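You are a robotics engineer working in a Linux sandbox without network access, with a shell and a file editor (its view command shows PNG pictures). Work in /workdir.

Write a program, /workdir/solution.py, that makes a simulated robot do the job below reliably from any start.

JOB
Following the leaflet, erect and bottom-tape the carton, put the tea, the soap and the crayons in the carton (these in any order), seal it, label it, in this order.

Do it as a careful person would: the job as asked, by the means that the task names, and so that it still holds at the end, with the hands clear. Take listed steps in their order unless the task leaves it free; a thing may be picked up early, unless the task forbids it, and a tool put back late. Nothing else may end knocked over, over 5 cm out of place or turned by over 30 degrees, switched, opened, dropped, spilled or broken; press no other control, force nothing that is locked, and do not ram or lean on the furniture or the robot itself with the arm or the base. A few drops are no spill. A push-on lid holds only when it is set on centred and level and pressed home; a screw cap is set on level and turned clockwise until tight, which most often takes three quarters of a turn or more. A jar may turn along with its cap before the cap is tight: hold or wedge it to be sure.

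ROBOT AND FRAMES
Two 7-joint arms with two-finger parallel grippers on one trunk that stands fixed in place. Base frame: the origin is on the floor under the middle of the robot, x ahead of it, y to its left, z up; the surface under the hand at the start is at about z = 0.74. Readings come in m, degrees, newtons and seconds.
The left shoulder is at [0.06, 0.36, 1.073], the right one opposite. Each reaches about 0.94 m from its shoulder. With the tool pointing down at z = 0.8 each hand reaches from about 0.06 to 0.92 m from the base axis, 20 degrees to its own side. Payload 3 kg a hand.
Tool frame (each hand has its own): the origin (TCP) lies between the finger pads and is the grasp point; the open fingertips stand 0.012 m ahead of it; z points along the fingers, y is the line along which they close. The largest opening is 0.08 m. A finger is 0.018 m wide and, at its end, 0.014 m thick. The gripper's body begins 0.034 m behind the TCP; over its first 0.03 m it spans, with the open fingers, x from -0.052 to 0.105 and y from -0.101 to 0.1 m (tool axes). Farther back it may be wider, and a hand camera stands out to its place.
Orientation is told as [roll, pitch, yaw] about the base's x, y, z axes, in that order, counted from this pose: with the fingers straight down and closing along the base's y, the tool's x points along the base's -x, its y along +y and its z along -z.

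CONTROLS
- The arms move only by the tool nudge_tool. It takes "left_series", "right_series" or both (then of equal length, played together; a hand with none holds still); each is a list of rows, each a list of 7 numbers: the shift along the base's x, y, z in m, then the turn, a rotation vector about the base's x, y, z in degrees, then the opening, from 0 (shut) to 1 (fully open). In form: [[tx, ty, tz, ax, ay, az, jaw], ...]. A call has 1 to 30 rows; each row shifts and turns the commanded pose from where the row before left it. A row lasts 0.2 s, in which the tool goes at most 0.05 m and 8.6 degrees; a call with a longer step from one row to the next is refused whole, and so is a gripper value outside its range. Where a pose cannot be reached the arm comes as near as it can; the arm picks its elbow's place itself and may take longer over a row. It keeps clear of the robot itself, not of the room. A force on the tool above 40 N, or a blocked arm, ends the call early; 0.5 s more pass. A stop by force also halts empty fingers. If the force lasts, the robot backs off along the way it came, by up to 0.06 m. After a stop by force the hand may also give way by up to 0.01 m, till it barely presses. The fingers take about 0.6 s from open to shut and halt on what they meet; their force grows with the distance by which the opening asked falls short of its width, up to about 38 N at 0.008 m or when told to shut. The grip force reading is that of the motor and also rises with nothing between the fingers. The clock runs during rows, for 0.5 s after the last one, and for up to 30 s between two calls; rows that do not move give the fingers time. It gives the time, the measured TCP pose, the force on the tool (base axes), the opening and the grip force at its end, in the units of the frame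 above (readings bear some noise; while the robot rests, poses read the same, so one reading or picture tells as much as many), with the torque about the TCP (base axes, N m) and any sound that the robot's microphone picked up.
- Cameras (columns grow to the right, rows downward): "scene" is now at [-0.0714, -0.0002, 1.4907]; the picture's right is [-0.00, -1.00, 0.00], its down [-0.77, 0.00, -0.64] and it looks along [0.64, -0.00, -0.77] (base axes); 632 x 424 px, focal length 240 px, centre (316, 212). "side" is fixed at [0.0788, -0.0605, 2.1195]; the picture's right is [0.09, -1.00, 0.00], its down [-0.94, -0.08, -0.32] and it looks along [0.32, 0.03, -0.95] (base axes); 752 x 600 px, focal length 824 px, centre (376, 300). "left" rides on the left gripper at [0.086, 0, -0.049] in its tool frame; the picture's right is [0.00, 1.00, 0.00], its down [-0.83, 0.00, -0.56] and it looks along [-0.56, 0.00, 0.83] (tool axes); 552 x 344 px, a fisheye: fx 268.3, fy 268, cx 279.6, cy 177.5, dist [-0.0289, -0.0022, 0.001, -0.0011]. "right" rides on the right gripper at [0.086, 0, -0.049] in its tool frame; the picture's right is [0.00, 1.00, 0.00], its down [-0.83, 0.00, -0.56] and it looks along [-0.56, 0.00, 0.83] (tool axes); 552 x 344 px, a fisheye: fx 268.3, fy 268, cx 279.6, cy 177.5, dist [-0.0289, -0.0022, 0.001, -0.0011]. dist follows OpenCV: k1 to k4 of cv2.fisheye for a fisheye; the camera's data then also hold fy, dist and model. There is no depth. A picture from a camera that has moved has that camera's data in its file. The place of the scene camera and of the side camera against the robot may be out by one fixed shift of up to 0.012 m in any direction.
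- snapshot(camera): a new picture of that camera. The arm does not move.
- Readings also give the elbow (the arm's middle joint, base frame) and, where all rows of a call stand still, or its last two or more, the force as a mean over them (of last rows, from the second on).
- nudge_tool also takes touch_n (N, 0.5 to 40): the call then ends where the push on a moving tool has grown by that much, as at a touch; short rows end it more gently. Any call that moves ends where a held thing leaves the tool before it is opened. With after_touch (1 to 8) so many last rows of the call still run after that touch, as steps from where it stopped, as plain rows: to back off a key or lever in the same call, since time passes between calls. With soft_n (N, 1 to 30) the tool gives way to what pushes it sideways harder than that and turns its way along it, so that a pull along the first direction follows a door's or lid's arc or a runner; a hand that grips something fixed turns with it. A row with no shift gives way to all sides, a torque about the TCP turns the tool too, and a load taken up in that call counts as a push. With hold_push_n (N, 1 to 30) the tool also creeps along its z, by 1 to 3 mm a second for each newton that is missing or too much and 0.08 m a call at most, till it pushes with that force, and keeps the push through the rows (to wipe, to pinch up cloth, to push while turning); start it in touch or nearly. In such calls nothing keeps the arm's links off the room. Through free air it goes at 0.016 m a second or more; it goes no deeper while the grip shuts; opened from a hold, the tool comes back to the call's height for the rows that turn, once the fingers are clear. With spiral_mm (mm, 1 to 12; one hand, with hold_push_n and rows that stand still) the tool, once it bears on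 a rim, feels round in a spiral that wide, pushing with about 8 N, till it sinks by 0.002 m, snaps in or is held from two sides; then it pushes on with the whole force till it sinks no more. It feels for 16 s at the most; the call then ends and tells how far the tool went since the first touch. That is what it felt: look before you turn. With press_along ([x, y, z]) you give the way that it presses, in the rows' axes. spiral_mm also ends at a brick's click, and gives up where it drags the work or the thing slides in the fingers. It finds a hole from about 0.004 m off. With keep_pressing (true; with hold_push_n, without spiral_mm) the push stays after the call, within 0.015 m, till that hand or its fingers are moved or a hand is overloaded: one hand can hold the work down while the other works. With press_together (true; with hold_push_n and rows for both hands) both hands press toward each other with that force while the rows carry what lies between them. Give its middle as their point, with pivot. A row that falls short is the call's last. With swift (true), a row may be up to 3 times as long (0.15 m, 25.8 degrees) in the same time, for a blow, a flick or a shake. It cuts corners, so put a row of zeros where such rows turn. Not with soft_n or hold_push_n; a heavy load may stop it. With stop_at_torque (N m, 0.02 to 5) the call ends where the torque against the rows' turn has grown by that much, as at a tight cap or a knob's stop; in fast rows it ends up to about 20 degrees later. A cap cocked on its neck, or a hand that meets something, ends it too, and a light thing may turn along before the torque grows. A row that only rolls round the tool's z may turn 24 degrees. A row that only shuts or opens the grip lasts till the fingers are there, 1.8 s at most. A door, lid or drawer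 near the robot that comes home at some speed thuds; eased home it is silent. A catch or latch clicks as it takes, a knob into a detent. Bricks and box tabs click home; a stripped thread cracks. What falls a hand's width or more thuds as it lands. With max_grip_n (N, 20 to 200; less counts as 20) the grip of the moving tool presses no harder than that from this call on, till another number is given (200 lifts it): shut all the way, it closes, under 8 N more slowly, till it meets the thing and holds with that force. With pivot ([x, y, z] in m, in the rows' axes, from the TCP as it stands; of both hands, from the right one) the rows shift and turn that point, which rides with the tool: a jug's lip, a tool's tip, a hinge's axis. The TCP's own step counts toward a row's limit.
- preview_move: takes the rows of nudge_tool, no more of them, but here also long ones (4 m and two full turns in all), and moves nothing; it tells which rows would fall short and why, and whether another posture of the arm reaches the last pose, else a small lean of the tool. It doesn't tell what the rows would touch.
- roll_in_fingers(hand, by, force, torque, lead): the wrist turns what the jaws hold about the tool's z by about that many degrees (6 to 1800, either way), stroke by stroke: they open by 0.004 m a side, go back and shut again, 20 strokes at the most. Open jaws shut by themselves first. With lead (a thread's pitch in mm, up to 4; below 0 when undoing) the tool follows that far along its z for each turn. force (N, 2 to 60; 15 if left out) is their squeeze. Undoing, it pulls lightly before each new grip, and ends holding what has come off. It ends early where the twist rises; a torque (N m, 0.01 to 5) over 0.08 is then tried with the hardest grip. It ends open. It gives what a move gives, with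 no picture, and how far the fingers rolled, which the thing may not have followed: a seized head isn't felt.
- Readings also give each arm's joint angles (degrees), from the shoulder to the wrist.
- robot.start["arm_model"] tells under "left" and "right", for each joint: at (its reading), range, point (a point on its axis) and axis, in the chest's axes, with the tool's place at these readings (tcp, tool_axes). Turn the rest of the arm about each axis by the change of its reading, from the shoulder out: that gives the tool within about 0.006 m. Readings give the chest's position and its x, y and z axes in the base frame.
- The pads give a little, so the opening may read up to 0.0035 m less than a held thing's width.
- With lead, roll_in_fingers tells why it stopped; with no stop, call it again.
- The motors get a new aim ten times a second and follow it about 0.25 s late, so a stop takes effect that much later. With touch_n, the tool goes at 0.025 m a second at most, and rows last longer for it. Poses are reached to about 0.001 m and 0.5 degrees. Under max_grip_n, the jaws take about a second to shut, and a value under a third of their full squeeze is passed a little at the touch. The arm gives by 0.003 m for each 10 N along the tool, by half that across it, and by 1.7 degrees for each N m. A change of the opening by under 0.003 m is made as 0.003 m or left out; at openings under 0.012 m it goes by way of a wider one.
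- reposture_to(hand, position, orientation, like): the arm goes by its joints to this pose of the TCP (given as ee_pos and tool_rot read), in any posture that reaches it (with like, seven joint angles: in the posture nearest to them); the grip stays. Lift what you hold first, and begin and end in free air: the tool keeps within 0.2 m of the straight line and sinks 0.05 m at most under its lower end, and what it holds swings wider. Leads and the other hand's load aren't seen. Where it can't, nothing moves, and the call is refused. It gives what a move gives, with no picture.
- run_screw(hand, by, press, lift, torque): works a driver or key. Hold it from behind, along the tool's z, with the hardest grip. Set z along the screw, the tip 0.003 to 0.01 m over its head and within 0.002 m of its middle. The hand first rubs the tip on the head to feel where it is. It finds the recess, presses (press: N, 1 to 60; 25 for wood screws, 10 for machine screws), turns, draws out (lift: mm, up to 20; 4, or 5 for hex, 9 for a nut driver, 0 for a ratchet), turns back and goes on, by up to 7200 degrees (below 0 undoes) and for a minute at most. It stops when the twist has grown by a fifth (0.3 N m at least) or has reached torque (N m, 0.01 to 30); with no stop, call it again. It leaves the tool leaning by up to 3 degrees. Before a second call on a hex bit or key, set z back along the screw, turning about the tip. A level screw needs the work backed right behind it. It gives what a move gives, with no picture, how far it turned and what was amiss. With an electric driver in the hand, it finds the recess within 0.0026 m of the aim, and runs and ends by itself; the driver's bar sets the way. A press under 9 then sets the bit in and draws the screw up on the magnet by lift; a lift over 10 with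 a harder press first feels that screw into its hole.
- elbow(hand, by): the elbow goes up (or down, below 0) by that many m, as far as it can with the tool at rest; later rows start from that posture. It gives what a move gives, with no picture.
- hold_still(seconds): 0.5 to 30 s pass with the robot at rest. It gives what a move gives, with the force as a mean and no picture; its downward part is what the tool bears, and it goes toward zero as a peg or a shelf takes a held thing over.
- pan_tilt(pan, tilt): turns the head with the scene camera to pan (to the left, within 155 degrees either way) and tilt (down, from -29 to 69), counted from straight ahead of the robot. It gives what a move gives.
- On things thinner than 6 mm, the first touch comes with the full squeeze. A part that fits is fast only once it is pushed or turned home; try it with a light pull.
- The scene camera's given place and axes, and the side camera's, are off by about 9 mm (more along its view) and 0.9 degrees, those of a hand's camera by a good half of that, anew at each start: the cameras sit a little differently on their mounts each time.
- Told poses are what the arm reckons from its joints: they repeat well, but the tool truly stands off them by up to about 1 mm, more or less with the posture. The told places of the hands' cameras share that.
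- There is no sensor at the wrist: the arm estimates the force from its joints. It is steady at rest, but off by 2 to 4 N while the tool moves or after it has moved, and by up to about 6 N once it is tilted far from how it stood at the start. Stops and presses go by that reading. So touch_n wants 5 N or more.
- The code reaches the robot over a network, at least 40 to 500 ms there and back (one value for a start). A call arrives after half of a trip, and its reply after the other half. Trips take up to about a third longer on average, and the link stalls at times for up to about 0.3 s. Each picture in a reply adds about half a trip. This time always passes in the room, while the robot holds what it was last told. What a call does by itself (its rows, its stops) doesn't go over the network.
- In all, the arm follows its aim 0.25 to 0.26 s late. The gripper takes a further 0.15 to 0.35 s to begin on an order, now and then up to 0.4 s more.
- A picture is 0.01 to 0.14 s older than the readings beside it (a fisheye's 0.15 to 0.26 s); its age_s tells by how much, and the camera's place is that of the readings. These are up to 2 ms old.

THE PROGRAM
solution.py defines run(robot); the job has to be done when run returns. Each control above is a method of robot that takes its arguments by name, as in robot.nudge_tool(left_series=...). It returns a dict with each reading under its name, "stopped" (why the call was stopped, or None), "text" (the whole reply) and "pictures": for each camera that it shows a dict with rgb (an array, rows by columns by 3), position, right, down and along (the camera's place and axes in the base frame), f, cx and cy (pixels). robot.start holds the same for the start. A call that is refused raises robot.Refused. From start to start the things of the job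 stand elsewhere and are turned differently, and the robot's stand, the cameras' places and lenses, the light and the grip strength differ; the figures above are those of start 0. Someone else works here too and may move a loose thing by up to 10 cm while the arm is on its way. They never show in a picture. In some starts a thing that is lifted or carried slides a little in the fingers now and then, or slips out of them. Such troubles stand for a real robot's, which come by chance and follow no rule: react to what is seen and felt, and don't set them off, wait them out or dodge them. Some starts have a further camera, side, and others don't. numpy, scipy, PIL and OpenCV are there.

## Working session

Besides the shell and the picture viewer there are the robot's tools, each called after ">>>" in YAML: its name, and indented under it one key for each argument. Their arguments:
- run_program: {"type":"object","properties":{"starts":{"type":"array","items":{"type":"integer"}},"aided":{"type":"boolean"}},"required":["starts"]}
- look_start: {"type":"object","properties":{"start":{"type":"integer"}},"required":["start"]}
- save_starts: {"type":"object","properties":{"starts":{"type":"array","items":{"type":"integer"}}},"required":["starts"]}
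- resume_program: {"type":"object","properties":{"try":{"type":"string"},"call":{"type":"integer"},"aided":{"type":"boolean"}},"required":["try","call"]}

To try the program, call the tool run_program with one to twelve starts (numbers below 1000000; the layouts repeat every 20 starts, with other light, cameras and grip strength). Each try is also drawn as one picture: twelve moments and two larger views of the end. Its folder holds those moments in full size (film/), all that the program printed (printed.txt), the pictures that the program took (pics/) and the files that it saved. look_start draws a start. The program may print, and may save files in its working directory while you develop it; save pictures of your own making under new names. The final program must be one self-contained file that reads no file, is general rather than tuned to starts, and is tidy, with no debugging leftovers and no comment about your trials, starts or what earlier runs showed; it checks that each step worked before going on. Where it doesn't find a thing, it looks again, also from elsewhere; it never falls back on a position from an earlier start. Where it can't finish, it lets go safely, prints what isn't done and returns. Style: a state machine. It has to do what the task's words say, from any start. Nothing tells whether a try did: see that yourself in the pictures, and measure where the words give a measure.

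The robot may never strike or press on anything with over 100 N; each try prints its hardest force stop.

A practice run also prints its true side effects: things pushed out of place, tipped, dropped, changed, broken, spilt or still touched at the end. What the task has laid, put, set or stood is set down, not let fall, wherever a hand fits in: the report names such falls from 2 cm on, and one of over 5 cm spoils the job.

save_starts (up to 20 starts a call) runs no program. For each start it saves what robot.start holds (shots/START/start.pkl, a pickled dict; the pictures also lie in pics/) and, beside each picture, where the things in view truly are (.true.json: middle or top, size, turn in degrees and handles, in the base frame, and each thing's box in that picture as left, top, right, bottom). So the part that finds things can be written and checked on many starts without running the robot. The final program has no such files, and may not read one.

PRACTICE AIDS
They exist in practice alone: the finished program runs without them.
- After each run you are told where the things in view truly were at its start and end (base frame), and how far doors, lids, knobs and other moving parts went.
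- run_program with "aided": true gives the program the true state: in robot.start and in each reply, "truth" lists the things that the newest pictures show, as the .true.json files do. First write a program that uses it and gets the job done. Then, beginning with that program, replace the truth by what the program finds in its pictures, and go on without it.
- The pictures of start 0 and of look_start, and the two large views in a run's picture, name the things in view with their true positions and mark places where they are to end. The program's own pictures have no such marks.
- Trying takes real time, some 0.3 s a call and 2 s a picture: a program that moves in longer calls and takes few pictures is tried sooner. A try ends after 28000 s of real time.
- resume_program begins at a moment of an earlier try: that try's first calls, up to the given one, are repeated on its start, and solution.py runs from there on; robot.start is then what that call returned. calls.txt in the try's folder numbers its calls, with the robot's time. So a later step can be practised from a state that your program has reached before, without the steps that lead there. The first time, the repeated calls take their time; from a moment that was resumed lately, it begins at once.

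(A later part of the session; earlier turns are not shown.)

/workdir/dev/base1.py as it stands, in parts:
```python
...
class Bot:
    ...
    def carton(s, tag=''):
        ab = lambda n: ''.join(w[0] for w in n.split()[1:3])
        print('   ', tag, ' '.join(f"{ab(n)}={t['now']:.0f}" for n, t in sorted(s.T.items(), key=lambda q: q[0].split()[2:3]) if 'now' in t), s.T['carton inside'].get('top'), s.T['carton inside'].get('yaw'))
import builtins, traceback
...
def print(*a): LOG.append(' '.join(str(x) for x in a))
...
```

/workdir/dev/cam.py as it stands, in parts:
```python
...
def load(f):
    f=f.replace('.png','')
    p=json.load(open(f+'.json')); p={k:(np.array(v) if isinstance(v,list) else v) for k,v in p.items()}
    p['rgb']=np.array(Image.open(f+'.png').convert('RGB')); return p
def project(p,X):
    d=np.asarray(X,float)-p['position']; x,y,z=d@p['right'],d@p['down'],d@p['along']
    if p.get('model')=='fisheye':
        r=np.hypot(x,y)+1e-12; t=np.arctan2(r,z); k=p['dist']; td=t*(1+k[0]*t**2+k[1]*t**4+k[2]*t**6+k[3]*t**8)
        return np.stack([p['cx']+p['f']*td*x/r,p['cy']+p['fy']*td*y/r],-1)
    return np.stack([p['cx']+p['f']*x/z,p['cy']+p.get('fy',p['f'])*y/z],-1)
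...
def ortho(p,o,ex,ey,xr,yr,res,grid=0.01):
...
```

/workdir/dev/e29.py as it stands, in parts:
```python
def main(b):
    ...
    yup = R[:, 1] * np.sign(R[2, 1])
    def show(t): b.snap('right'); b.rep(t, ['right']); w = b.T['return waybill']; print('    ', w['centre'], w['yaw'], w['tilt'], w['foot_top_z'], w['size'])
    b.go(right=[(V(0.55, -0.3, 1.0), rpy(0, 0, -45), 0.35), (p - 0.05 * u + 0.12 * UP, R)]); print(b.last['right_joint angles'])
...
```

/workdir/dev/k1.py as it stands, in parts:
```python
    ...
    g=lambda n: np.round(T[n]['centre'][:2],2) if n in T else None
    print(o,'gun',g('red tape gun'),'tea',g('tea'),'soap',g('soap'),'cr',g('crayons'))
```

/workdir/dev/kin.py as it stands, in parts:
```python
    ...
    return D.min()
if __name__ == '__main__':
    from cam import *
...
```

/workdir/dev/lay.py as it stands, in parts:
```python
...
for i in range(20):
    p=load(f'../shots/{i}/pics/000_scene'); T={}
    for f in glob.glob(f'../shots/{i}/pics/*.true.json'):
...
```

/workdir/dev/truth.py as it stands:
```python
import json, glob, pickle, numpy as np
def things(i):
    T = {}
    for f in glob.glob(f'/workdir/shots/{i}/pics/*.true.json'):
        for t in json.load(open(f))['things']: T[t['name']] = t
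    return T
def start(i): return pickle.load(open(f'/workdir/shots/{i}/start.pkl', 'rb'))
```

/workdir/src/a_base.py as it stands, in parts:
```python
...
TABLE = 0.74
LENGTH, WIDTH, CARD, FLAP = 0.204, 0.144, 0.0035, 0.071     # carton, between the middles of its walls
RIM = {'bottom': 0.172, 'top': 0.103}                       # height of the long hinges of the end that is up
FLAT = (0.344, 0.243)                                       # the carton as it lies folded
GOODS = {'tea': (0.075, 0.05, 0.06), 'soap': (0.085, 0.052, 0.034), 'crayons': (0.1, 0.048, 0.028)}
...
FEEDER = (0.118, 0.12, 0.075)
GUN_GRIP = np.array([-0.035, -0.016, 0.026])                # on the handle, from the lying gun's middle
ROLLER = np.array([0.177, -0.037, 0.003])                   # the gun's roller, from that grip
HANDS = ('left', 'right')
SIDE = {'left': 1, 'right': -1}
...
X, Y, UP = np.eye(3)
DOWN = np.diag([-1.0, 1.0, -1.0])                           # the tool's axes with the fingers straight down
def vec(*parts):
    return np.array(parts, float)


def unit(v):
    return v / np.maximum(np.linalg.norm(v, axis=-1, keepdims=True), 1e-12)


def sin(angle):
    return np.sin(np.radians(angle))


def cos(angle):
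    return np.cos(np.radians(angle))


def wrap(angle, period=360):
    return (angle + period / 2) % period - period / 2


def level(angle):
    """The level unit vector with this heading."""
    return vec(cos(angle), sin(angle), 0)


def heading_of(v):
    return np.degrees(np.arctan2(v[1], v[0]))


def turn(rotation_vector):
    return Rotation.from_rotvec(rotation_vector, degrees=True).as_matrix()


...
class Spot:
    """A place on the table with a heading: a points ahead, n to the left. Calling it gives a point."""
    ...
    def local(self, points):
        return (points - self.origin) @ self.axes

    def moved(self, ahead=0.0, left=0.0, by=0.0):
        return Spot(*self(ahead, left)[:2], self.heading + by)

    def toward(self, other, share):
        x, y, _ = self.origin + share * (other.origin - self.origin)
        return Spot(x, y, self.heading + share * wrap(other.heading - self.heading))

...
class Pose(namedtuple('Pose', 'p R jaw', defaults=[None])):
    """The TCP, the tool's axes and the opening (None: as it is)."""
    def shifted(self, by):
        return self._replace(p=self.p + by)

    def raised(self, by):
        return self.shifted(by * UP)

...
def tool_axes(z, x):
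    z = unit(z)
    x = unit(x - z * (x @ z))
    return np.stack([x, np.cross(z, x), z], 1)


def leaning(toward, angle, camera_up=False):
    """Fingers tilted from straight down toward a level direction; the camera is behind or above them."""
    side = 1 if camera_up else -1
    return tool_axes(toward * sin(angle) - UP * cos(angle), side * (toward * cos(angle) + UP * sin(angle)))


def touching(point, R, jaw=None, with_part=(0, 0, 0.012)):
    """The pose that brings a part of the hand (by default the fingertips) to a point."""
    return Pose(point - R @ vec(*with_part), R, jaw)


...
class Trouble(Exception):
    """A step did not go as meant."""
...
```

View /tmp/a.png

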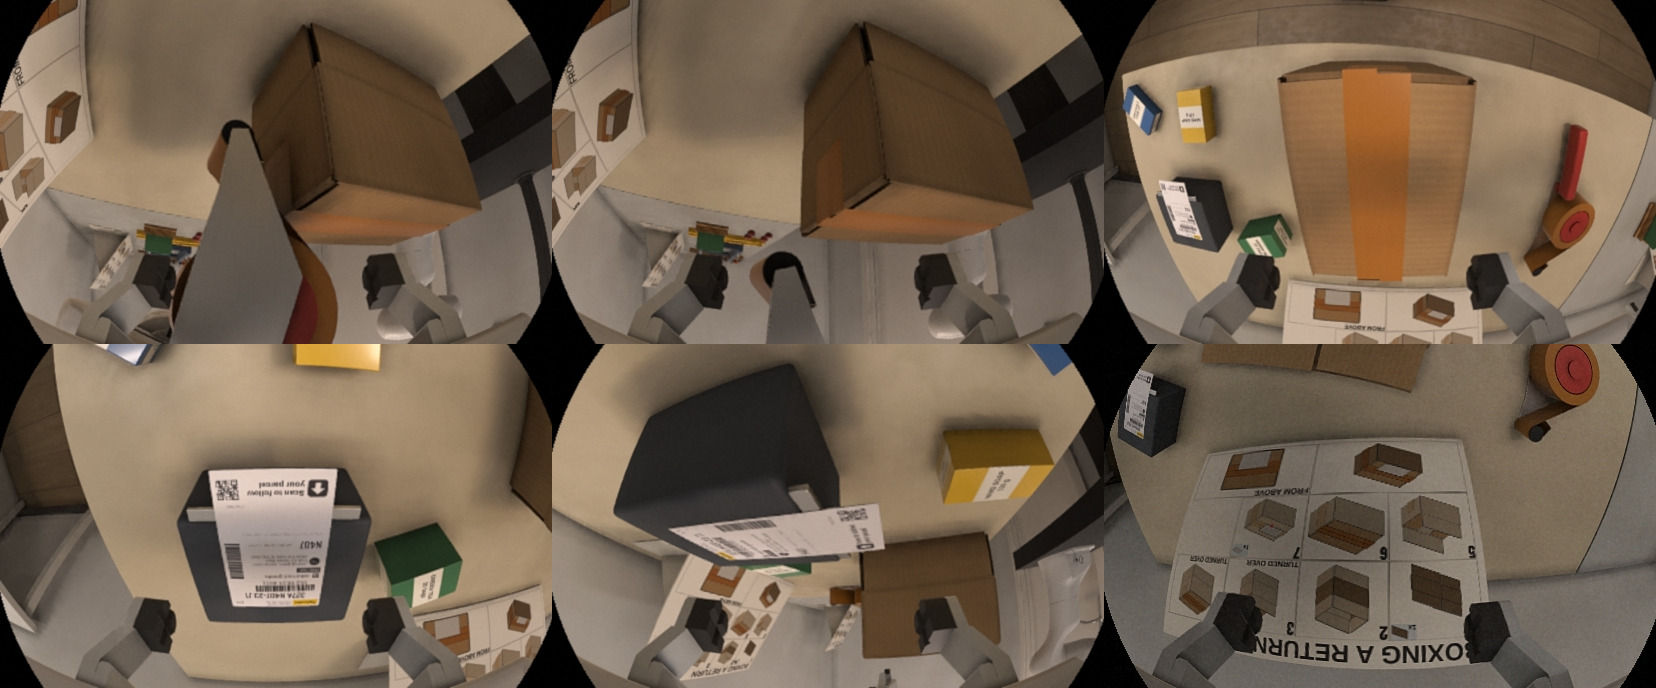

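```bash
cd /workdir/src && cat > c_plan.py <<'EOF'
# ---------------------------------------------------------------------------- hand poses of the steps
# flat: the folded carton's middle, heading from its short panel to its long one; the bottom flaps are
# on its right. box: the standing carton's middle, heading along the seam; the front wall is on its left.

def pinning(flat, height):
    """The left fingertips on the short panel of the flat carton."""
    return touching(flat(-0.105, 0, height), leaning(flat.a, 33, True), 0.7, (-0.008, 0, 0.012))


def lifting_flap(flat, angle, radius):
    """One right pad against the edge of the long bottom flap, which has risen by angle."""
    tilt = np.interp(angle, (25, 65), (15, 25))
    edge = flat(0.049, -0.051 - radius * cos(angle), 0.009 + radius * sin(angle))
    return touching(edge, tool_axes(flat.n * sin(tilt) - UP * cos(tilt), flat.a), 0.75, (0, 0.03, 0.005))


def opening(stand, skew):
    """The right hand holds the standing tube by its back flap; a left finger swings the short wall out to skew."""
    box = stand.moved(by=90 - skew / 2)
    wall, flap = level(box.heading + skew), UP * cos(28) - box.n * sin(28)
    corner = box(0.1) - 0.07 * wall
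    pushed = corner + 0.115 * wall + 0.004 * level(box.heading + skew - 90) + 0.155 * UP
    held = corner - 0.08 * box.a - 0.002 * box.n + (RIM['bottom'] + 0.003) * UP + 0.047 * flap
    return (touching(pushed, leaning(-stand.n, 78, True), 1.0, (0, -0.04, 0.011)),
            Pose(held, tool_axes(-flap, -box.a), 0.0))


def squeezing(box, start_skew, skew, gap=0.0):
    """Shut fingertips on the tube's two sharp corners, as far apart as these are at skew."""
    line = unit(LENGTH * box.a + WIDTH * level(box.heading + start_skew))
    half = np.linalg.norm(0.2 * X + 0.14 * level(skew)) / 2 + 0.001 + gap
    facing = level(heading_of(line) + np.interp(skew, (110, 160), (0, 20)))
    return tuple(touching(box(up=0.15) + s * half * line, leaning(-s * facing, 80, True), 0.0) for s in (1, -1))


def holding_front_flap(box, skew):
    return Pose(box(up=RIM['bottom'] + 0.056) + WIDTH / 2 * level(box.heading + skew), leaning(box.a, 0))


def spreading(box, rim, side, angle):
    """Shut fingertips inside a long flap that leans outward by angle."""
    radius = np.interp(angle, (80, 100), (0.056, 0.044))
    point = box(0, side * (0.069 + radius * sin(angle)), rim + radius * cos(angle))
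    R = leaning(-side * box.n, np.interp(angle, (30, 80), (20, 0)))
    return touching(point, R, 0.0, (0.008 * np.clip((90 - angle) / 10, -1, 1), 0, 0.012))


def folding_end(box, rim, end, angle, radius, inward=-0.003):
    """Shut right fingertips on top of the edge of a short flap (end: 1 far, -1 near), folded in by angle."""
    ahead = end * (0.098 - radius * sin(angle) + 0.002 * cos(angle) - inward)
    return touching(box(ahead, 0.005, rim - 0.004 + radius * cos(angle) + CARD * sin(angle)), leaning(box.n, 0), 0.0)


def holding_ends(box, rim, depth):
    """The open right fingers on both short flaps."""
    return touching(box(0, -0.045, rim - depth), leaning(box.n, 0), 1.0)


def folding_side(box, rim, side, angle):
    """Shut fingertips outside a long flap that is folded in by angle."""
    radius, tilt = np.interp(angle, (-30, 50), (0.066, 0.05)), np.interp(angle, (-70, -40, 0, 60), (70, 82, 70, 62))
    point = box(0, side * (0.07 - radius * sin(angle) + CARD * cos(angle)), rim + radius * cos(angle) + CARD * sin(angle))
    part = (-0.008 * np.clip((angle + tilt - 90) / 20, -1, 1), 0, 0.012)
    return touching(point, leaning(-side * box.n, tilt, True), 0.0, part)


def holding_seam(box, rim, depth):
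    """The right fingers on both long flaps at the far end."""
    return touching(box(0.075, 0, rim + CARD - depth), leaning(-box.a, 20), 0.55, (0.008, 0, 0.012))


def holding_lid(box, rim, depth):
    """The right fingers on the near right corner of the shut flaps."""
    return touching(box(-0.06, -0.045, rim + CARD - depth), leaning(box.n, 20), 0.3, (0.008, 0, 0.012))


# The roller's way as (ahead, height over the rim, the gun's dip); it is aimed into the card, so that it
# presses, and goes wide round the corners. Raising the gun at the far wall brings the blade to the tape.
TAPE_START = ((-0.135, 0.13, 110), (-0.135, 0.0, 125), (-0.127, -0.047, 125))
TAPE_NEAR = ((-0.102, -0.047, 125), (-0.102, -0.032, 125), (-0.102, -0.017, 119), (-0.104, -0.005, 114),
             (-0.11, 0.004, 111), (-0.108, 0.014, 107), (-0.1, 0.019, 105), (-0.092, 0.017, 105),
             (-0.088, 0.01, 105), (-0.04, 0.01, 105))
TAPE_TOP = ((0.0, 0.01, 90), (0.05, 0.008, 70), (0.092, 0.005, 55))
TAPE_FAR = ((0.1, 0.012, 50), (0.115, 0.013, 42), (0.125, 0.008, 35), (0.125, -0.012, 35), (0.111, -0.012, 35),
            (0.111, -0.047, 35))
TAPE_CUT = ((0.111, -0.047, 46), (0.113, -0.047, 52), (0.119, -0.047, 64))
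TAPE_END = ((0.14, -0.04, 70), (0.14, 0.08, 80))


def taping(box, rim, way):
    """The left hand's poses that take the gun's roller along a way."""
    poses = []
    for ahead, height, dip in way:
        nose = -cos(dip) * box.a - sin(dip) * UP
        gun = np.stack([nose, np.cross(box.n, nose), box.n], 1)
        poses.append(Pose(box(ahead, 0, rim + height) - gun @ ROLLER, gun @ DOWN))
    return poses


def gripping_gun(gun):
    return Pose(gun(*GUN_GRIP), gun.axes @ DOWN)


def clamping(box, side, turned, gap, lift=0.0):
    """Open fingertips gap off a long wall of the carton, which is turned by 0 to 180 from bottom up to upright."""
    slant = np.interp(turned, (0, 180), (35, -25))
    low = 0.105 if turned < 90 else RIM['bottom'] + CARD - 0.105
    height = 0.1 * sin(turned) + low * abs(cos(turned)) + 0.025 * sin(turned) ** 2 + lift
    point = box(0, side * ((WIDTH + CARD) / 2 + gap + 0.008 * abs(sin(slant))), height)
    return touching(point, turn(box.n * turned) @ leaning(-side * box.n, 90 - slant), 1.0)


# The hand does not fit into the carton. So a low thing that goes on its floor is taken at one end and
# aslant, and hangs down to the floor when the hand stands upright; the crayons go on the soap.
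Packing = namedtuple('Packing', 'off_centre tilt over_top ahead yaw')
PACKING = {'tea': Packing(0.014, 0, 0.002, -0.04, 180),
           'soap': Packing(0.033, 25, 0.001, 0.02, 0),
           'crayons': Packing(0.006, 0, 0.001, 0.035, 0)}


def gripping_good(name, spot, off_centre=0.0, tilt=0.0, over_top=-0.003, roll=0.0):
    _, width, height = GOODS[name]
    R = turn(spot.a * roll) @ leaning(spot.a, tilt)
    return Pose(spot(-off_centre, 0, height + over_top), R, (width + 0.016 + abs(roll) * 0.0003) / 0.08)


# ---------------------------------------------------------------------------- room and reach

class Block:
    """The room that a thing takes; its near face may lean back by slope."""

    def __init__(self, spot, size, slope=0.0):
        self.spot, self.size, self.slope = spot, size, slope

    def gap(self, balls):
        """How far the nearest of some balls (x, y, z, radius) keeps off."""
        a, n, z = np.moveaxis(self.spot.local(balls[..., :3]), -1, 0)
        length, width, height = self.size
        front = (self.slope * z - a - length / 2) / np.hypot(1, self.slope)
        out = np.stack([np.maximum(front, a - length / 2), abs(n) - width / 2, z - height])
        return (np.linalg.norm(np.maximum(out, 0), axis=0) + np.minimum(out.max(0), 0) - balls[..., 3]).min(-1)


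def gun_blocks(gun):
    return [Block(gun.moved(-0.08, -0.016), (0.14, 0.024, 0.042)), Block(gun.moved(0.046, 0.008), (0.105, 0.11, 0.058)),
            Block(gun.moved(0.125, -0.04), (0.06, 0.05, 0.058))]


def hand_balls(pose):
    """The hand as balls (x, y, z, radius)."""
    half = 0.04 * (pose.jaw or 0)
    balls = [(0, y, z, r) for y in np.linspace(-0.08, 0.08, 7) for z, r in ((-0.056, 0.023), (-0.087, 0.026))]
    balls += [(-0.032, 0, -0.063, 0.027), (0.09, 0, -0.068, 0.022), (0, 0, -0.15, 0.046), (0, 0, -0.235, 0.05)]
    balls += [(0, s * (half + y), z, r) for s in (1, -1) for y, z, r in ((0.007, 0.004, 0.008), (0.016, -0.022, 0.011))]
    balls = np.array(balls)
    return np.c_[pose.p + balls[:, :3] @ pose.R.T, balls[:, 3]]


def outline(spot, length, width, height=0.0, radius=0.0):
    """Balls round a level rectangle."""
    points = [spot(a * length, n * width, height) for a, n in product(np.linspace(-0.5, 0.5, 7), repeat=2)
              if max(abs(a), abs(n)) == 0.5]
    return np.c_[points, np.full(len(points), radius)]


def strain(hand, p, R):
    """0 where an arm with its elbow up takes a pose with ease, about 1 at the end of its reach or of its last joint."""
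    shoulder, flange = vec(0.06, 0.36 * SIDE[hand], 1.073), p - 0.207 * R[:, 2]
    wrist = flange
    for _ in range(3):
        reach = np.linalg.norm(wrist - shoulder, axis=-1, keepdims=True)
        out = (wrist - shoulder) / reach
        along = np.clip((reach ** 2 + 0.327 ** 2 - 0.393 ** 2) / (2 * reach), -0.3, 0.32)
        elbow = shoulder + along * out + np.sqrt(0.327 ** 2 - along ** 2) * unit(UP - out * out[..., 2:])
        back = unit((elbow - wrist) @ R[:, :2])
        wrist = flange + 0.088 * back @ R[:, :2].T
    reach = np.linalg.norm(wrist - shoulder, axis=-1)
    last_joint = wrap(SIDE[hand] * np.degrees(np.arctan2(back[..., 1], back[..., 0])) + 45)
    return np.max([(reach - 0.62) / 0.09, (0.3 - reach) / 0.09, (abs(last_joint) - 135) / 30, 0 * reach], 0)


class Layout:
    """What stands where on the table, and the choice of places to work in."""

    STAND_HEADING = -8

    def __init__(self, table, leaflet, label, gun, goods):
        self.table, self.gun, self.label, self.goods = table, gun, label, goods
        self.leaflet = Block(leaflet, (0.193, 0.42, 0.265), 0.5)
        self.work = self.stand = self.swept = None

    def fixed_blocks(self):
        return [self.leaflet, Block(self.label.moved(0.026), FEEDER)]

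    def blocks(self, without=None):
        return (self.fixed_blocks() + gun_blocks(self.gun)
                + [Block(spot, GOODS[name]) for name, spot in self.goods.items() if name != without])

    def gap(self, balls, without=None):
        return np.min([block.gap(balls) for block in self.blocks(without)], 0)

    def inside_table(self, points):
        """How far points lie within the table's outline."""
        sides = unit(np.roll(self.table, -1, 0) - self.table)
        inward = np.c_[-sides[:, 1], sides[:, 0]]
        return (points[..., :2] @ inward.T - (self.table * inward).sum(1)).min(-1)

    @classmethod
    def rehearse(cls, flat, heading):
        """The telling poses of the job at a work place on the base's axis: without and with the gun in the hand."""
        box, stand = Spot(0, 0, heading), Spot(0, 0, cls.STAND_HEADING)
        lying, tube = stand.moved(by=-90), stand.moved(by=72)
        pairs = [(pinning(lying, 0.01), lifting_flap(lying, 0, 0.08)), opening(stand, 0), opening(stand, 90),
                 squeezing(tube, 36, 36, 0.03), squeezing(tube, 36, 130)]
        pairs += [[clamping(box, s, turned, 0.025) for s in (1, -1)] for turned in (0, 30, 90, 150, 180)]
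        pairs += [[folding_side(box, RIM['top'], s, angle).shifted(s * box.n * 0.025) for s in (1, -1)] for angle in (-80, 90)]
        free = [item for pair in pairs for item in zip(HANDS, pair)]
        armed = [('right', holding_seam(box, RIM['top'], 0))]
        armed += [('left', pose) for rim in RIM.values() for pose in taping(box, rim, TAPE_START + TAPE_FAR[3:])]
        card = [outline(Spot(0, 0, flat.heading).toward(lying, share), *FLAT) for share in np.linspace(0, 1, 9)]
        card.append(outline(box, 0.21, 0.29, 0.05))
        return free, armed, np.vstack(card)

    def choose_work_place(self, flat):
        """The place and heading that leave most room and reach for all steps."""
        places = np.array([(x, y, 0) for x in np.arange(0.3, 0.7, 0.01) for y in np.arange(-0.15, 0.4, 0.01)])
        places = places[self.inside_table(places) > 0.1]
        if not len(places):
            raise Trouble('no place to work on the table')
        shifts = np.c_[places, np.zeros(len(places))][:, None]
        best = np.inf
        for heading in range(-5, 56, 5):
            free, armed, card = self.rehearse(flat, heading)
            low = np.vstack([card] + [hand_balls(pose) for _, pose in free])
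            swept = np.vstack([low] + [hand_balls(pose) for _, pose in armed])
            gaps = [block.gap(shifts + swept) for block in self.fixed_blocks()]
            gaps += [block.gap(shifts + low) for block in gun_blocks(self.gun)]
            gaps.append(self.inside_table(shifts + outline(Spot(0, 0, heading), LENGTH, WIDTH)).min(1))
            worries = [np.maximum(1 - gap / 0.04, 0) for gap in gaps]
            worries += [strain(hand, places + pose.p, pose.R) for hand, pose in free + armed]
            cost = np.sum(np.array(worries) ** 4, 0)
            if cost.min() < best:
                best, (x, y, _) = cost.min(), places[cost.argmin()]
                self.work, self.stand = Spot(x, y, heading), Spot(x, y, self.STAND_HEADING)
                slide = [outline(flat.toward(Spot(x, y, flat.heading), share), *FLAT) for share in (0.33, 0.67)]
                self.swept = np.vstack([shifts[cost.argmin()] + swept, outline(self.work, 0.1, 0.1, 0, 0.05)] + slide)

    def in_the_way(self):
        return [name for name, spot in self.goods.items() if Block(spot, GOODS[name]).gap(self.swept) < 0.025]

    def best_grip(self, name, spot, styles):
        """Of some ways to grip a good, from either end: the first with room for the hand, and that room."""
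        choices = []
        for rank, (style, by) in enumerate(product(styles, (0, 180))):
            pose = gripping_good(name, spot.moved(by=by), *style)
            room = self.gap(np.vstack([hand_balls(pose), hand_balls(pose.raised(0.1))]), name)
            yaw = abs(wrap(spot.heading + by - 70))
            cost = -min(room, 0.008) + 1e-4 * (rank // 2) + 2e-5 * yaw + 0.005 * strain('right', pose.p, pose.R) ** 4
            choices.append((cost, pose, spot.moved(by=by), room))
        return min(choices, key=lambda choice: choice[0])[1:]

    def free_place(self, name):
        """A spot for a good, out of the way of the work and with room to take it up again."""
        places = np.array([(x, y, 0) for x in np.arange(0.25, 0.85, 0.01) for y in np.arange(-0.6, 0.4, 0.01)])
        shifts = np.c_[places, np.zeros(len(places))][:, None]
        low = self.swept[self.swept[:, 2] - self.swept[:, 3] < TABLE + GOODS[name][2] + 0.025]
        work_gap = (np.linalg.norm(places[:, None, :2] - low[:, :2], axis=2) - low[:, 3]).min(1) - 0.055
        choices = []
        for heading in range(0, 151, 30):
            spot = Spot(0, 0, heading)
            body = shifts + outline(spot, *GOODS[name][:2])
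            poses = gripping_good(name, spot), gripping_good(name, spot, *PACKING[name][:3])
            room = np.min([work_gap - 0.02, self.gap(body, name), self.inside_table(body).min(1) - 0.01,
                           self.gap(shifts + np.vstack([hand_balls(pose) for pose in poses]), name) + 0.01], 0)
            cost = (-np.minimum(room, 0.03) + 0.02 * strain('right', places + poses[0].p, poses[0].R) ** 4
                    + 0.01 * np.linalg.norm((places - self.goods[name].origin)[:, :2], axis=1))
            choices.append((cost.min(), Spot(*places[cost.argmin(), :2], heading)))
        return min(choices, key=lambda choice: choice[0])[1]


EOF
cd ../dev; cat > p1.py <<'EOF'
import sys,time; from truth import *; import cam
exec(open('../src/a_base.py').read()+open('../src/c_plan.py').read())
def table_from_scene(p):
    xs=np.arange(0.15,1.25,0.005); ys=np.arange(-0.8,0.9,0.005)
    P=np.stack(list(np.meshgrid(xs,ys,indexing='ij'))+[np.full((len(xs),len(ys)),0.74)],-1)
    uv=cam.project(p,P).astype(np.float32); im=cv2.remap(cv2.GaussianBlur(p['rgb'],(0,0),0.7),uv[...,0],uv[...,1],1).astype(float)+1
    L=np.log(im); c=np.stack([L[...,0]-L[...,1],L[...,2]-L[...,1],L[...,1]*0.12],-1)
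    s=c[60:130,100:290].reshape(-1,3)[::7]; s=s[s[:,1]<-0.04]
    ref=s[np.argmax((np.linalg.norm(s[:,None]-s[None],axis=2)<0.02).sum(1))]
    m=cv2.morphologyEx((np.linalg.norm(c-ref,axis=2)<0.05).astype(np.uint8),cv2.MORPH_OPEN,np.ones((4,4)))
    n,lab,st,_=cv2.connectedComponentsWithStats(m); keep=[k for k in range(1,n) if st[k,4]>300 and (lab[60:130,100:290]==k).any()]
    pts=P[np.isin(lab,keep)][:,:2].astype(np.float32); h=cv2.boxPoints(cv2.minAreaRect(pts)).astype(float)
    return h if cv2.contourArea(h.astype(np.float32),True)>0 else h[::-1]
LEAF={0:(0.865,0.2,0),2:(0.79,0.12,-12),3:(0.88,0.16,2),4:(0.89,0.19,1),5:(0.91,0.16,2),6:(0.81,0.11,-2),7:(0.82,0.0,0),8:(0.83,0.19,-16),9:(0.84,0.09,0),10:(0.94,0.22,2),12:(0.95,0.05,3),13:(0.92,0.25,-11),14:(0.84,0.02,0),19:(0.8,0.15,9)}
def layout(i):
    T=things(i); p=cam.load(f'../shots/{i}/pics/000_scene'); S=lambda n,d=0:Spot(*T[n]['centre'][:2],T[n]['yaw']+d)
    G={0:(0.57,0.45,14),3:(0.55,0.52,14),8:(0.57,0.6,14),11:(0.62,0.66,12),12:(0.63,0.47,8),14:(0.62,0.51,-17),16:(0.62,0.48,16)}
    gun=S('red tape gun') if 'red tape gun' in T else Spot(*G[i])
    c=T['carton inside']; flat=Spot(*c['top'][:2],c['yaw']).moved(0.071,0.044)
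    return Layout(table_from_scene(p),S('leaflet',90) if 'leaflet' in T else Spot(*LEAF[i]),S('return waybill',90),gun,{n:S(n,90) for n in GOODS}),flat,p
if __name__=='__main__':
  ims=[]
  for i in range(20):
    L,flat,p=layout(i); t=time.time(); L.choose_work_place(flat); t=time.time()-t
    free,armed,card=L.rehearse(flat,L.work.heading); o=L.work.origin*[1,1,0]; o4=np.r_[o,0]
    st=[float(strain(h,o+q.p,q.R)) for h,q in free+armed]; k=np.argsort(st)[::-1][:3]
    parts=[hand_balls(q)+o4 for _,q in free+armed]+[card+o4]
    gg=lambda bs,ps:(lambda g:f'{min(g)*1000:.0f}@{np.argmin(g)}')([min(b.gap(q) for b in bs) if q is not None else 1 for q in ps])
    res=0.004; im=cam.ortho(p,[0,0,0.74],[0,-1,0],[1,0,0],(-0.75,0.55),(0.2,1.05),res,0).copy(); px=lambda q:(int((0.75-q[1])/res),int((1.05-q[0])/res))
    poly=lambda P,c:cv2.polylines(im,[np.array([px(q) for q in P])],True,c,1); rect=lambda s,l,w,c:poly([s(a*l/2,n*w/2) for a,n in((1,1),(1,-1),(-1,-1),(-1,1))],c)
    poly(L.table,(0,255,0)); rect(L.work,0.207,0.147,(0,0,255)); rect(L.leaflet.spot,0.193,0.42,(255,0,0)); mv=L.in_the_way(); gr=[]
    for n in mv: s=L.free_place(n); L.goods[n]=s; rect(s,*GOODS[n][:2],(255,0,255))
    for n in list(GOODS): gr.append(round(1000*L.best_grip(n,L.goods[n],[PACKING[n][:3]])[2])); still=L.in_the_way() if n=='tea' else still; del L.goods[n]
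    print(i,L.work,'strain',[f'{j}:{st[j]:.2f}' for j in k],'leaf',gg([L.leaflet],parts),'feed',gg(L.fixed_blocks()[1:],parts),'gun',gg(gun_blocks(L.gun),parts[:len(free)]+[None]*len(armed)+parts[-1:]),'edge',round(1000*L.inside_table(outline(L.work,LENGTH,WIDTH)).min()),[n[0] for n in mv],still,gr,f'{t:.1f}s')
    cv2.putText(im,str(i),(3,205),0,0.6,(255,255,0),2); ims.append(im)
  cam.show(ims,5)
EOF
python3 p1.py
```

```text
0 (0.480, -0.010) heading 20.0 strain ['28:0.48', '29:0.44', '30:0.34'] leaf 70@36 feed 29@21 gun 66@14 edge 29 ['t', 's'] [] [30, 21, 156] 6.6s
1 (0.480, 0.070) heading 35.0 strain ['20:0.84', '16:0.58', '24:0.43'] leaf 15@36 feed 18@17 gun 41@14 edge 77 [] [] [19, 28, 87] 8.5s
2 (0.480, 0.090) heading 30.0 strain ['27:0.65', '20:0.64', '32:0.64'] leaf 8@37 feed 4@11 gun 87@6 edge 31 ['t', 's'] [] [58, 23, 33] 6.9s
3 (0.500, 0.100) heading 35.0 strain ['24:0.82', '20:0.67', '16:0.48'] leaf 102@36 feed 7@17 gun 78@6 edge 55 ['t', 's'] [] [62, 24, 42] 7.7s
4 (0.590, -0.130) heading 30.0 strain ['28:0.60', '15:0.57', '29:0.54'] leaf 22@36 feed 12@37 gun 262@6 edge 27 ['t', 's', 'c'] ['soap', 'crayons'] [16, 0, 188] 6.1s
5 (0.520, 0.050) heading 35.0 strain ['24:0.61', '20:0.42', '28:0.31'] leaf 111@37 feed 10@15 gun 75@6 edge 25 ['t'] [] [30, 47, 40] 5.8s
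6 (0.490, -0.150) heading 45.0 strain ['24:0.42', '10:0.36', '15:0.32'] leaf 39@37 feed 5@19 gun 116@6 edge 127 ['t', 's', 'c'] [] [81, 30, 141] 7.9s
7 (0.510, -0.010) heading 35.0 strain ['20:0.32', '28:0.22', '29:0.18'] leaf 36@21 feed 33@21 gun 63@6 edge 61 ['t', 's'] [] [28, 56, 62] 6.0s
8 (0.540, -0.110) heading 35.0 strain ['15:0.31', '21:0.23', '28:0.21'] leaf -0@36 feed -6@37 gun 225@6 edge 85 ['t', 's', 'c'] [] [23, 117, 146] 6.6s
9 (0.460, -0.120) heading 30.0 strain ['1:0.12', '28:0.11', '29:0.07'] leaf 92@36 feed 27@37 gun 153@6 edge 36 ['t', 's', 'c'] [] [25, 124, 74] 8.1s
10 (0.550, 0.040) heading 35.0 strain ['24:0.80', '15:0.46', '13:0.42'] leaf 115@36 feed 2@15 gun 77@6 edge 19 ['t'] [] [28, 55, 98] 5.4s
11 (0.430, -0.060) heading 5.0 strain ['28:0.64', '29:0.60', '32:0.52'] leaf 29@34 feed -10@37 gun 230@6 edge -4 ['t', 's', 'c'] [] [17, 62, 14] 7.5s
12 (0.540, 0.030) heading 40.0 strain ['24:0.65', '15:0.62', '13:0.56'] leaf 95@15 feed 6@21 gun 85@6 edge 16 ['t', 'c'] [] [32, -12, 71] 5.6s
13 (0.500, 0.080) heading 30.0 strain ['24:0.64', '27:0.46', '20:0.45'] leaf 72@37 feed -2@15 gun 90@6 edge -4 ['t', 'c'] [] [77, 85, 13] 6.0s
14 (0.510, 0.030) heading 35.0 strain ['20:0.47', '24:0.38', '28:0.26'] leaf 21@37 feed 11@17 gun 85@6 edge 62 ['t', 's', 'c'] [] [44, 66, 66] 7.5s
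15 (0.410, -0.080) heading 5.0 strain ['28:0.59', '29:0.55', '30:0.45'] leaf 77@36 feed 11@37 gun 111@6 edge 16 ['t', 's', 'c'] [] [34, 17, 21] 8.1s
16 (0.530, 0.000) heading 35.0 strain ['24:0.35', '28:0.28', '29:0.24'] leaf 61@37 feed 27@37 gun 86@6 edge 24 ['t', 's', 'c'] [] [31, 25, 88] 5.4s
17 (0.350, -0.150) heading 0.0 strain ['28:0.56', '9:0.53', '11:0.52'] leaf 13@36 feed 8@37 gun 178@6 edge 13 ['t', 's', 'c'] [] [33, 20, 57] 9.3s
18 (0.460, -0.020) heading 15.0 strain ['28:0.53', '29:0.49', '30:0.38'] leaf 26@36 feed 22@19 gun 52@14 edge 17 ['t', 's'] [] [45, 43, 33] 6.9s
19 (0.480, -0.140) heading 30.0 strain ['28:0.16', '1:0.12', '29:0.11'] leaf 51@36 feed 3@19 gun 224@6 edge 67 ['t', 's', 'c'] [] [39, 15, 50] 8.2s
```

View /tmp/a.png

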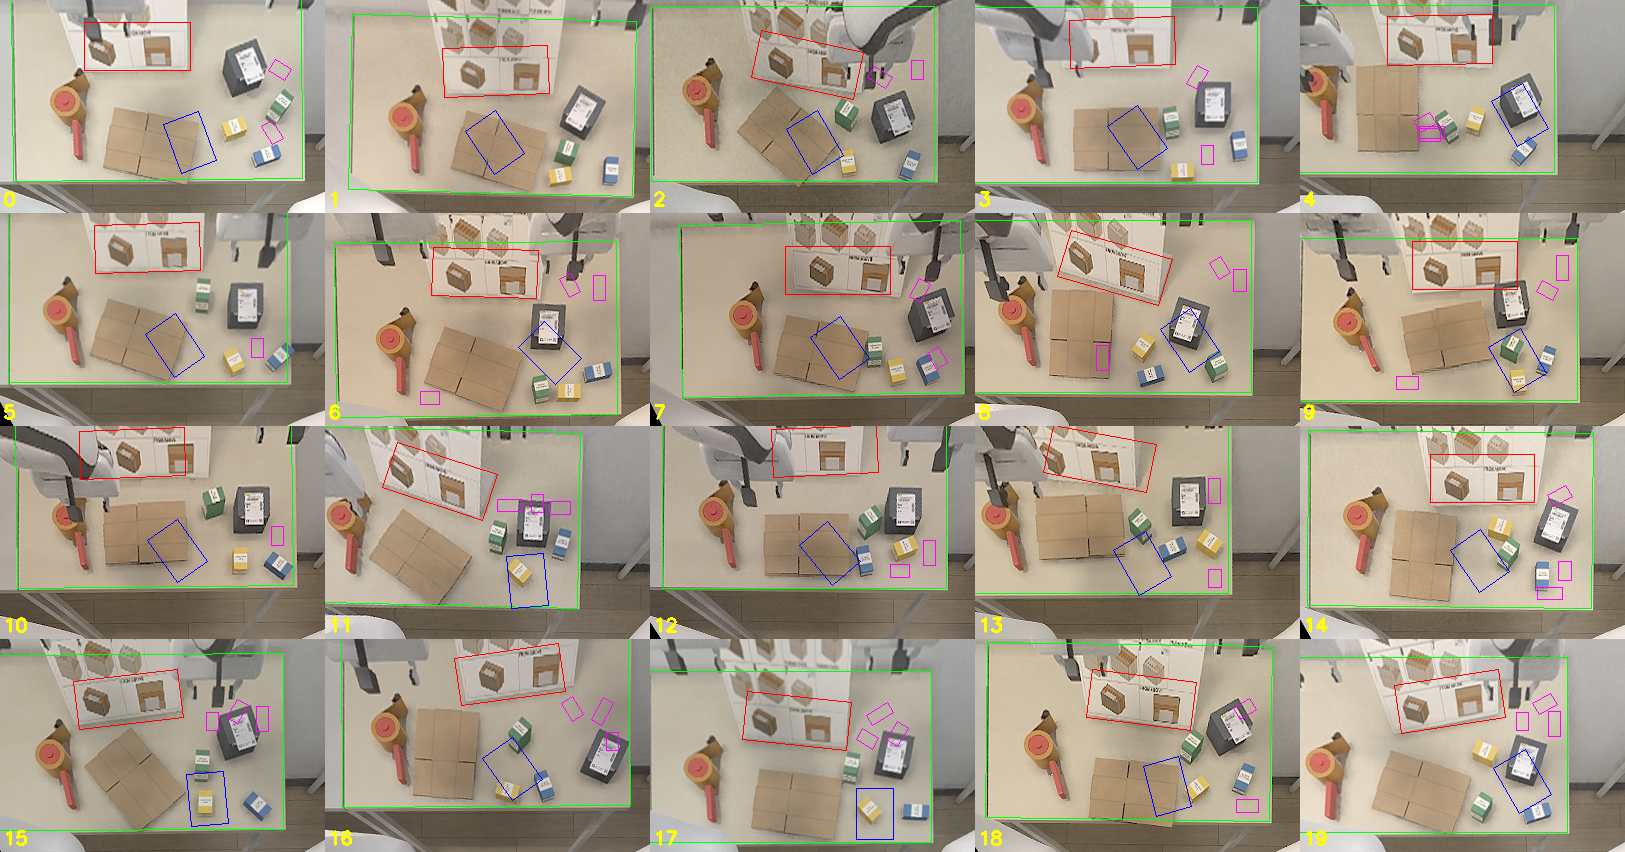

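```bash
cd /workdir/dev; cat > p2.py <<'EOF'
from truth import *; import kin
src=open('../src/a_base.py').read()+open('../src/c_plan.py').read()
exec(src.replace("    return np.max([(reach - 0.62)","    return reach, last_joint-45\n    return np.max([(reach - 0.62)"))
names='pin lift op0 op0 op90 op90 sq36 sq36 sq130 sq130 c0 c0 c30 c30 c90 c90 c150 c150 c180 c180 f-80 f-80 f90 f90 seam T0 T1 T2 F0 F1 F2 t0 t1 t2 f0 f1 f2'.split()
sel=[0,2,6,8,10,18,20,22,25,27,30,33,36,1,7,9,19,21,24]
print(' '*18,' '.join(f'{names[k]:>8}' for k in sel))
for x,y in ((0.547,0.09),(0.40,0.05),(0.42,0.15),(0.5,0.22),(0.58,0.16)):
  for psi in (3,20,40):
    free,armed,card=Layout.rehearse(Spot(0,0,-90),psi); P=free+armed
    print(f'{x:.2f} {y:.2f} {psi:3d}     ',' '.join('%3.0f|%4.0f'%tuple(np.array(strain(P[k][0],P[k][1].p+vec(x,y,0),P[k][1].R))*[100,1]) for k in sel))
EOF
python3 p2.py
```

```text
                        pin      op0     sq36    sq130       c0     c180     f-80      f90       T0       T2       F2       t2       f2     lift     sq36    sq130     c180     f-80     seam
0.55 0.09   3       46|  52  46|  36  53|  39  47|  37  42|-137  44|  33  44|  33  43|  41  24|  50  19|  -7  64| 117  22| -21  65| 113  47|  -9  38|  29  45|  35  49|  40  47|  38  69|-148
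0.55 0.09  20       46|  52  46|  36  53|  39  47|  37  36|-141  37|  26  35|  26  39|  36  29|  25  23| -22  57| 108  25| -28  58| 103  47|  -9  38|  29  45|  35  56|  46  56|  46  71|-161
0.55 0.09  40       46|  52  46|  36  53|  39  47|  37  33|-153  32|  15  26|  14  37|  24  38| -29  32| -42  49|  95  33| -39  50|  89  47|  -9  38|  29  45|  35  65|  51  68|  55  72|-178
0.40 0.05   3       35|  40  32|  26  39|  28  34|  26  29|-147  31|  20  30|  21  31|  30  21|  40  13| -23  51| 102  15| -31  52|  97  37|  14  25|  18  32|  23  36|  25  34|  25  55|-147
0.40 0.05  20       35|  40  32|  26  39|  28  34|  26  25|-154  26|  12  22|  13  28|  23  29| -42  21| -41  44|  95  22| -38  45|  88  37|  14  25|  18  32|  23  43|  32  43|  32  58|-159
0.40 0.05  40       35|  40  32|  26  39|  28  34|  26  23|-171  22|   3  15|   3  27|   7  33| -66  30| -56  36|  84  31| -49  37|  77  37|  14  25|  18  32|  23  51|  36  54|  38  59|-173
0.42 0.15   3       35|  36  37|  26  44|  28  36|  27  30|-148  33|  22  34|  23  31|  30  10|  93   6| -14  52| 104  11| -29  53|  98  45|   7  29|  19  38|  25  42|  30  38|  29  64|-141
0.42 0.15  20       35|  36  37|  26  44|  28  36|  27  24|-151  27|  15  25|  17  26|  26  20|  46  12| -34  46|  98  13| -34  47|  92  45|   7  29|  19  38|  25  48|  38  47|  37  66|-153
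0.42 0.15  40       35|  36  37|  26  44|  28  36|  27  20|-160  21|   6  16|   8  23|  16  27| -63  21| -51  38|  90  23| -43  39|  82  45|   7  29|  19  38|  25  57|  44  58|  45  68|-168
0.50 0.22   3       42|  40  46|  31  54|  35  45|  33  39|-144  42|  28  44|  30  39|  35  18|  61  13|  -3  60| 112  17| -24  61| 107  55|  -4  39|  25  48|  33  51|  42  47|  38  74|-138
0.50 0.22  20       42|  40  46|  31  54|  35  45|  33  32|-145  34|  23  34|  25  33|  32  16|  67  10|  -8  54| 106  14| -28  55| 100  55|  -4  39|  25  48|  33  57|  50  56|  48  77|-152
0.50 0.22  40       42|  40  46|  31  54|  35  45|  33  26|-151  27|  15  24|  16  29|  25  27|  25  19| -37  46|  97  20| -36  47|  91  55|  -4  39|  25  48|  33  66|  57  67|  58  78|-169
0.58 0.16   3       49|  50  51|  38  58|  43  50|  39  45|-136  47|  36  48|  36  45|  42  25|  51  21|  -4  66| 121  24| -19  67| 118  54| -12  43|  32  51|  39  54|  47  52|  43  76|-145
0.58 0.16  20       49|  50  51|  38  58|  43  50|  39  39|-139  40|  30  39|  30  40|  38  26|  41  21| -14  60| 112  23| -24  61| 108  54| -12  43|  32  51|  39  61|  53  61|  52  78|-159
0.58 0.16  40       49|  50  51|  38  58|  43  50|  39  33|-147  34|  19  29|  19  37|  29  35|  -7  28| -34  53| 100  29| -34  54|  95  54| -12  43|  32  51|  39  70|  62  73|  63  79|-176
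```

```bash
cd /workdir; for n in 033 034 035 036; do echo "## $n"; grep -n "^    Q = " runs/${n}_start10/solution.py; cut -c1-95 runs/${n}_start10/log.txt | head -22; done
```

```text
## 033
173:    Q = lambda x, z, a=100: gunP(c + x * A + z * UP, a, -A)
   tube [0.5471 0.0893 0.861 ] yaw -177.2 th 88.5  bb=52 fb=53 lb=88 rb=88
9  | l [0.3314 0.0763 1.077 ] e[ 1.   0.6 -0.9] F[ 2.5 -1.4 -3.9] w0.0218 | r [0.6182 0.0936 0.
   tube [0.547 0.09  0.861] yaw -176.9 th 88.5  bb=90 fb=90 lb=90 rb=90
[31.2, -30.8, -9.8, 169.9, 107.2, 69.9, 26.3] [28.4, 54.2, 14.0, 55.7, 0.1, 87.3, -144.5]
12  | l [0.3565 0.0775 1.0317] e[ 1.2  0.6 -1.2] F[ 2.2 -0.5 -4.9] w0.0218 | r [0.6184 0.0938 0
  STOP 13 stopped in row 7 (left hand): the force on the tool changed by as much as was asked; 
13  | l [0.3741 0.0778 1.0319] e[0. 0. 0.] F[ 1.3 -0.5 -4.2] w0.0218 | r [0.6194 0.0936 0.9314]
x0 -0.10945948328222053
   tube [0.548 0.09  0.862] yaw -176.9 th 88.5  bb=86 fb=86 lb=90 rb=90
16 0.14 | l [0.3709 0.0778 1.048 ] e[0.  0.1 0.1] F[-1.  -0.6 -5.1] w0.0218 | r [0.6197 0.0936 
17 0.16 | l [0.3711 0.078  1.0676] e[ 0.2  0.3 -0.3] F[-0.6 -0.2 -5.5] w0.0218 | r [0.6198 0.09
18 0.175 | l [0.3708 0.0782 1.084 ] e[-0.1  0.5  1.1] F[-0.6 -0.7 -2.9] w0.0218 | r [0.619  0.0
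   tube [0.5477 0.09   0.8617] yaw -176.9 th 88.4  bb=86 fb=86 lb=90 rb=90
21 30 | l [0.3721 0.0782 1.0878] e[0.2 0.5 0.4] F[ 2.5 -0.9 -5. ] w0.0218 | r [0.6187 0.0938 0.
22 60 | l [0.3753 0.078  1.0905] e[0.4 0.1 0.2] F[-1.4 -0.9 -5.1] w0.0218 | r [0.6193 0.0939 0.
  # 23 ['heard: rip']
23 90 | l [0.3781 0.0782 1.0919] e[-0.8  0.1  0.5] F[-4.4 -0.5 -3.3] w0.0218 | r [0.6201 0.0938
24 -0.08 | l [0.4001 0.0783 1.0923] e[-0.2 -0.8  0.9] F[-3.9 -1.4 -0.7] w0.0221 | r [0.6193 0.0
  # 25 ['heard: rip']
25 -0.05 | l [0.4313 0.0806 1.0926] e[1.1 0.  1.2] F[-0.2  0.2  3.6] w0.0218 | r [0.6184 0.0935
  gap 26 0.005 row 6 of 7
  # 26 ['left hand out of reach, approached as far as the arm can: row 6 (row 6: the arm would 
## 034
168:    Q = lambda x, z, a=100: gunP(c + x * A + z * UP, a, -A)
2  | l [0.3707 0.0769 1.0331] e[-0.5 -0.6  0.2] F[-0.1  0.5 -4.2] w0.0218 | r [0.6183 0.0944 0.
3 0.14 | l [0.3706 0.0771 1.0478] e[-0.6 -0.4 -0.1] F[ 0.  -1.8 -4.9] w0.0218 | r [0.6184 0.094
4 0.16 | l [0.3708 0.0773 1.0676] e[-0.4 -0.2 -0.3] F[-0.4 -2.5 -5.2] w0.0218 | r [0.619  0.094
5 0.175 | l [0.3715 0.0771 1.084 ] e[ 0.3 -0.4  1.1] F[ 0.5  0.4 -5.1] w0.0218 | r [0.6185 0.09
  # 6 ['heard: rip']
6  | l [0.379  0.0778 1.0913] e[-0.2 -0.1  0.4] F[-1.  -0.5 -2.5] w0.0218 | r [0.6185 0.0945 0.
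7 -0.08 | l [0.3972 0.0774 1.0965] e[-3.  -1.6  5.6] F[-9.3 -1.3 12.4] w0.0231 | r [0.6185 0.09
8 -0.04 | l [0.4355 0.0801 1.0979] e[-4.6 -1.1  7. ] F[-15.8   2.4  18.7] w0.0274 | r [0.6187 0
   tube [0.5478 0.0893 0.861 ] yaw -177.2 th 88.4  bb=90 fb=90 lb=90 rb=90
  # 11 ['right hand out of reach, approached as far as the arm can: row 2 (row 2: the arm is st
  STOP 14 stopped in row 4 (right hand): the force on the tool passed its limit at 48 N (the re
Traceback (most recent call last):
  File "solution.py", line 140, in run
    try: main(Bot(robot))
         ~~~~^^^^^^^^^^^^
  File "solution.py", line 180, in main
    b.go(right=[P(-0.056, 0.21), P(-0.056, 0.19)]); tube(b); b.move('right', *P(-0.056, 0.166),
    ~~~~^^^^^^^^^^^^^^^^^^^^^^^^^^^^^^^^^^^^^^^^^^
  File "solution.py", line 118, in go
    if 'touch_n' not in kw: raise RuntimeError('STOP')
                            ^^^^^^^^^^^^^^^^^^^^^^^^^^
RuntimeError: STOP
## 035
  # 2 ['heard: rip']
2  | l [0.44   0.0805 1.0907] e[ 4.6  0.3 -7.1] F[ 0.4  0.2 -4.2] w0.0218 | r [ 0.6094 -0.1573 
   tube [0.6749 0.0943 0.861 ] yaw -176.1 th 88.7  bb=52 fb=53 lb=88 rb=88
{'name': 'red tape gun', 'centre': [0.428, 0.082, 1.051], 'size': [0.307, 0.125, 0.058], 'yaw':
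9  | l [0.4401 0.0812 1.1105] e[ 4.7  1.  -7.3] F[ 1.6 -0.5 -5.5] w0.0218 | r [ 0.4012 -0.0032 
11  | l [0.4403 0.0803 1.1414] e[ 4.9  0.1 -6.4] F[ 1.9 -0.4 -5.5] w0.0218 | r [ 0.4012 -0.0032
   tube [0.6749 0.0943 0.861 ] yaw -176.1 th 88.7  bb=52 fb=53 lb=88 rb=88
## 036
166:    Q = lambda x, z, a=125: gunP(c + x * A + z * UP, a, -A)
2  | l [0.2911 0.0724 0.9891] e[ 0.4 -0.7  0.3] F[ 1.  -0.5 -4.3] w0.0218 | r [0.6181 0.0943 0.
[65.1, -21.7, -44.5, 173.7, 109.8, 67.4, -20.0]
3 0.114 | l [0.3014 0.0733 0.9892] e[-0.3 -0.4  0.4] F[ 0.5  0.  -3.7] w0.0218 | r [0.6181 0.09
4 0.11 | l [0.3051 0.0735 0.9889] e[-0.6 -0.4  0.1] F[-1.3 -1.  -4.6] w0.0218 | r [0.6183 0.094
5 0.106 | l [0.3078 0.0733 0.9887] e[-1.9 -0.8 -0.1] F[-4.5 -0.2 -3.2] w0.0218 | r [0.6192 0.09
6 0.102 | l [0.3109 0.0737 0.9881] e[-2.8 -0.7 -0.7] F[-6.7 -0.6 -3.9] w0.0221 | r [0.6197 0.09
  # 7 ['heard: rip']
7 (0.102, 0.14) | l [0.3117 0.0737 1.0029] e[-2.  -0.7 -0.9] F[-4.3 -0.1 -4.5] w0.0221 | r [0.6
  # 8 ['heard: rip']
8 (0.102, 0.155) | l [0.3254 0.0746 1.0311] e[-1.9 -0.5 -0.8] F[-3.3 -0.8 -5.1] w0.0221 | r [0.
  # 9 ['heard: rip']
9 (0.104, 0.167) | l [0.3363 0.0749 1.0533] e[-0.9 -0.7  0. ] F[-2.9 -0.4 -5.1] w0.0221 | r [0.
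10 (0.11, 0.176) | l [0.3397 0.0753 1.0692] e[-0.9 -0.5  0.5] F[ 1.3  0.1 -5.4] w0.0218 | r [0.
11 (0.108, 0.186) | l [0.3535 0.0759 1.0852] e[ 0.1 -0.6  0.1] F[-0.3  0.2 -5.3] w0.0218 | r [0
12 (0.1, 0.191) | l [0.3658 0.0762 1.0923] e[-0.1 -1.  -0.1] F[ 0.1  0.1 -4.7] w0.0218 | r [0.6
13 (0.092, 0.189) | l [0.3733 0.0763 1.0908] e[-0.6 -1.3  0.4] F[ 0.3  0.7 -3.9] w0.0218 | r [0
  # 14 ['heard: rip']
14 (0.088, 0.182) | l [0.3779 0.0764 1.0863] e[ 0.  -1.4  2.9] F[0.  0.3 5.9] w0.0218 | r [0.61
  # 15 ['heard: rip']
15 -0.07 | l [0.3957 0.0774 1.0863] e[-0.1 -1.4  2.9] F[-1.2  0.2  5.3] w0.0218 | r [0.6185 0.0
  # 16 ['heard: rip']
16 -0.04 | l [0.4257 0.0783 1.0865] e[-0.1 -2.1  3.1] F[0.2 0.2 3.6] w0.0218 | r [0.6185 0.0942
```

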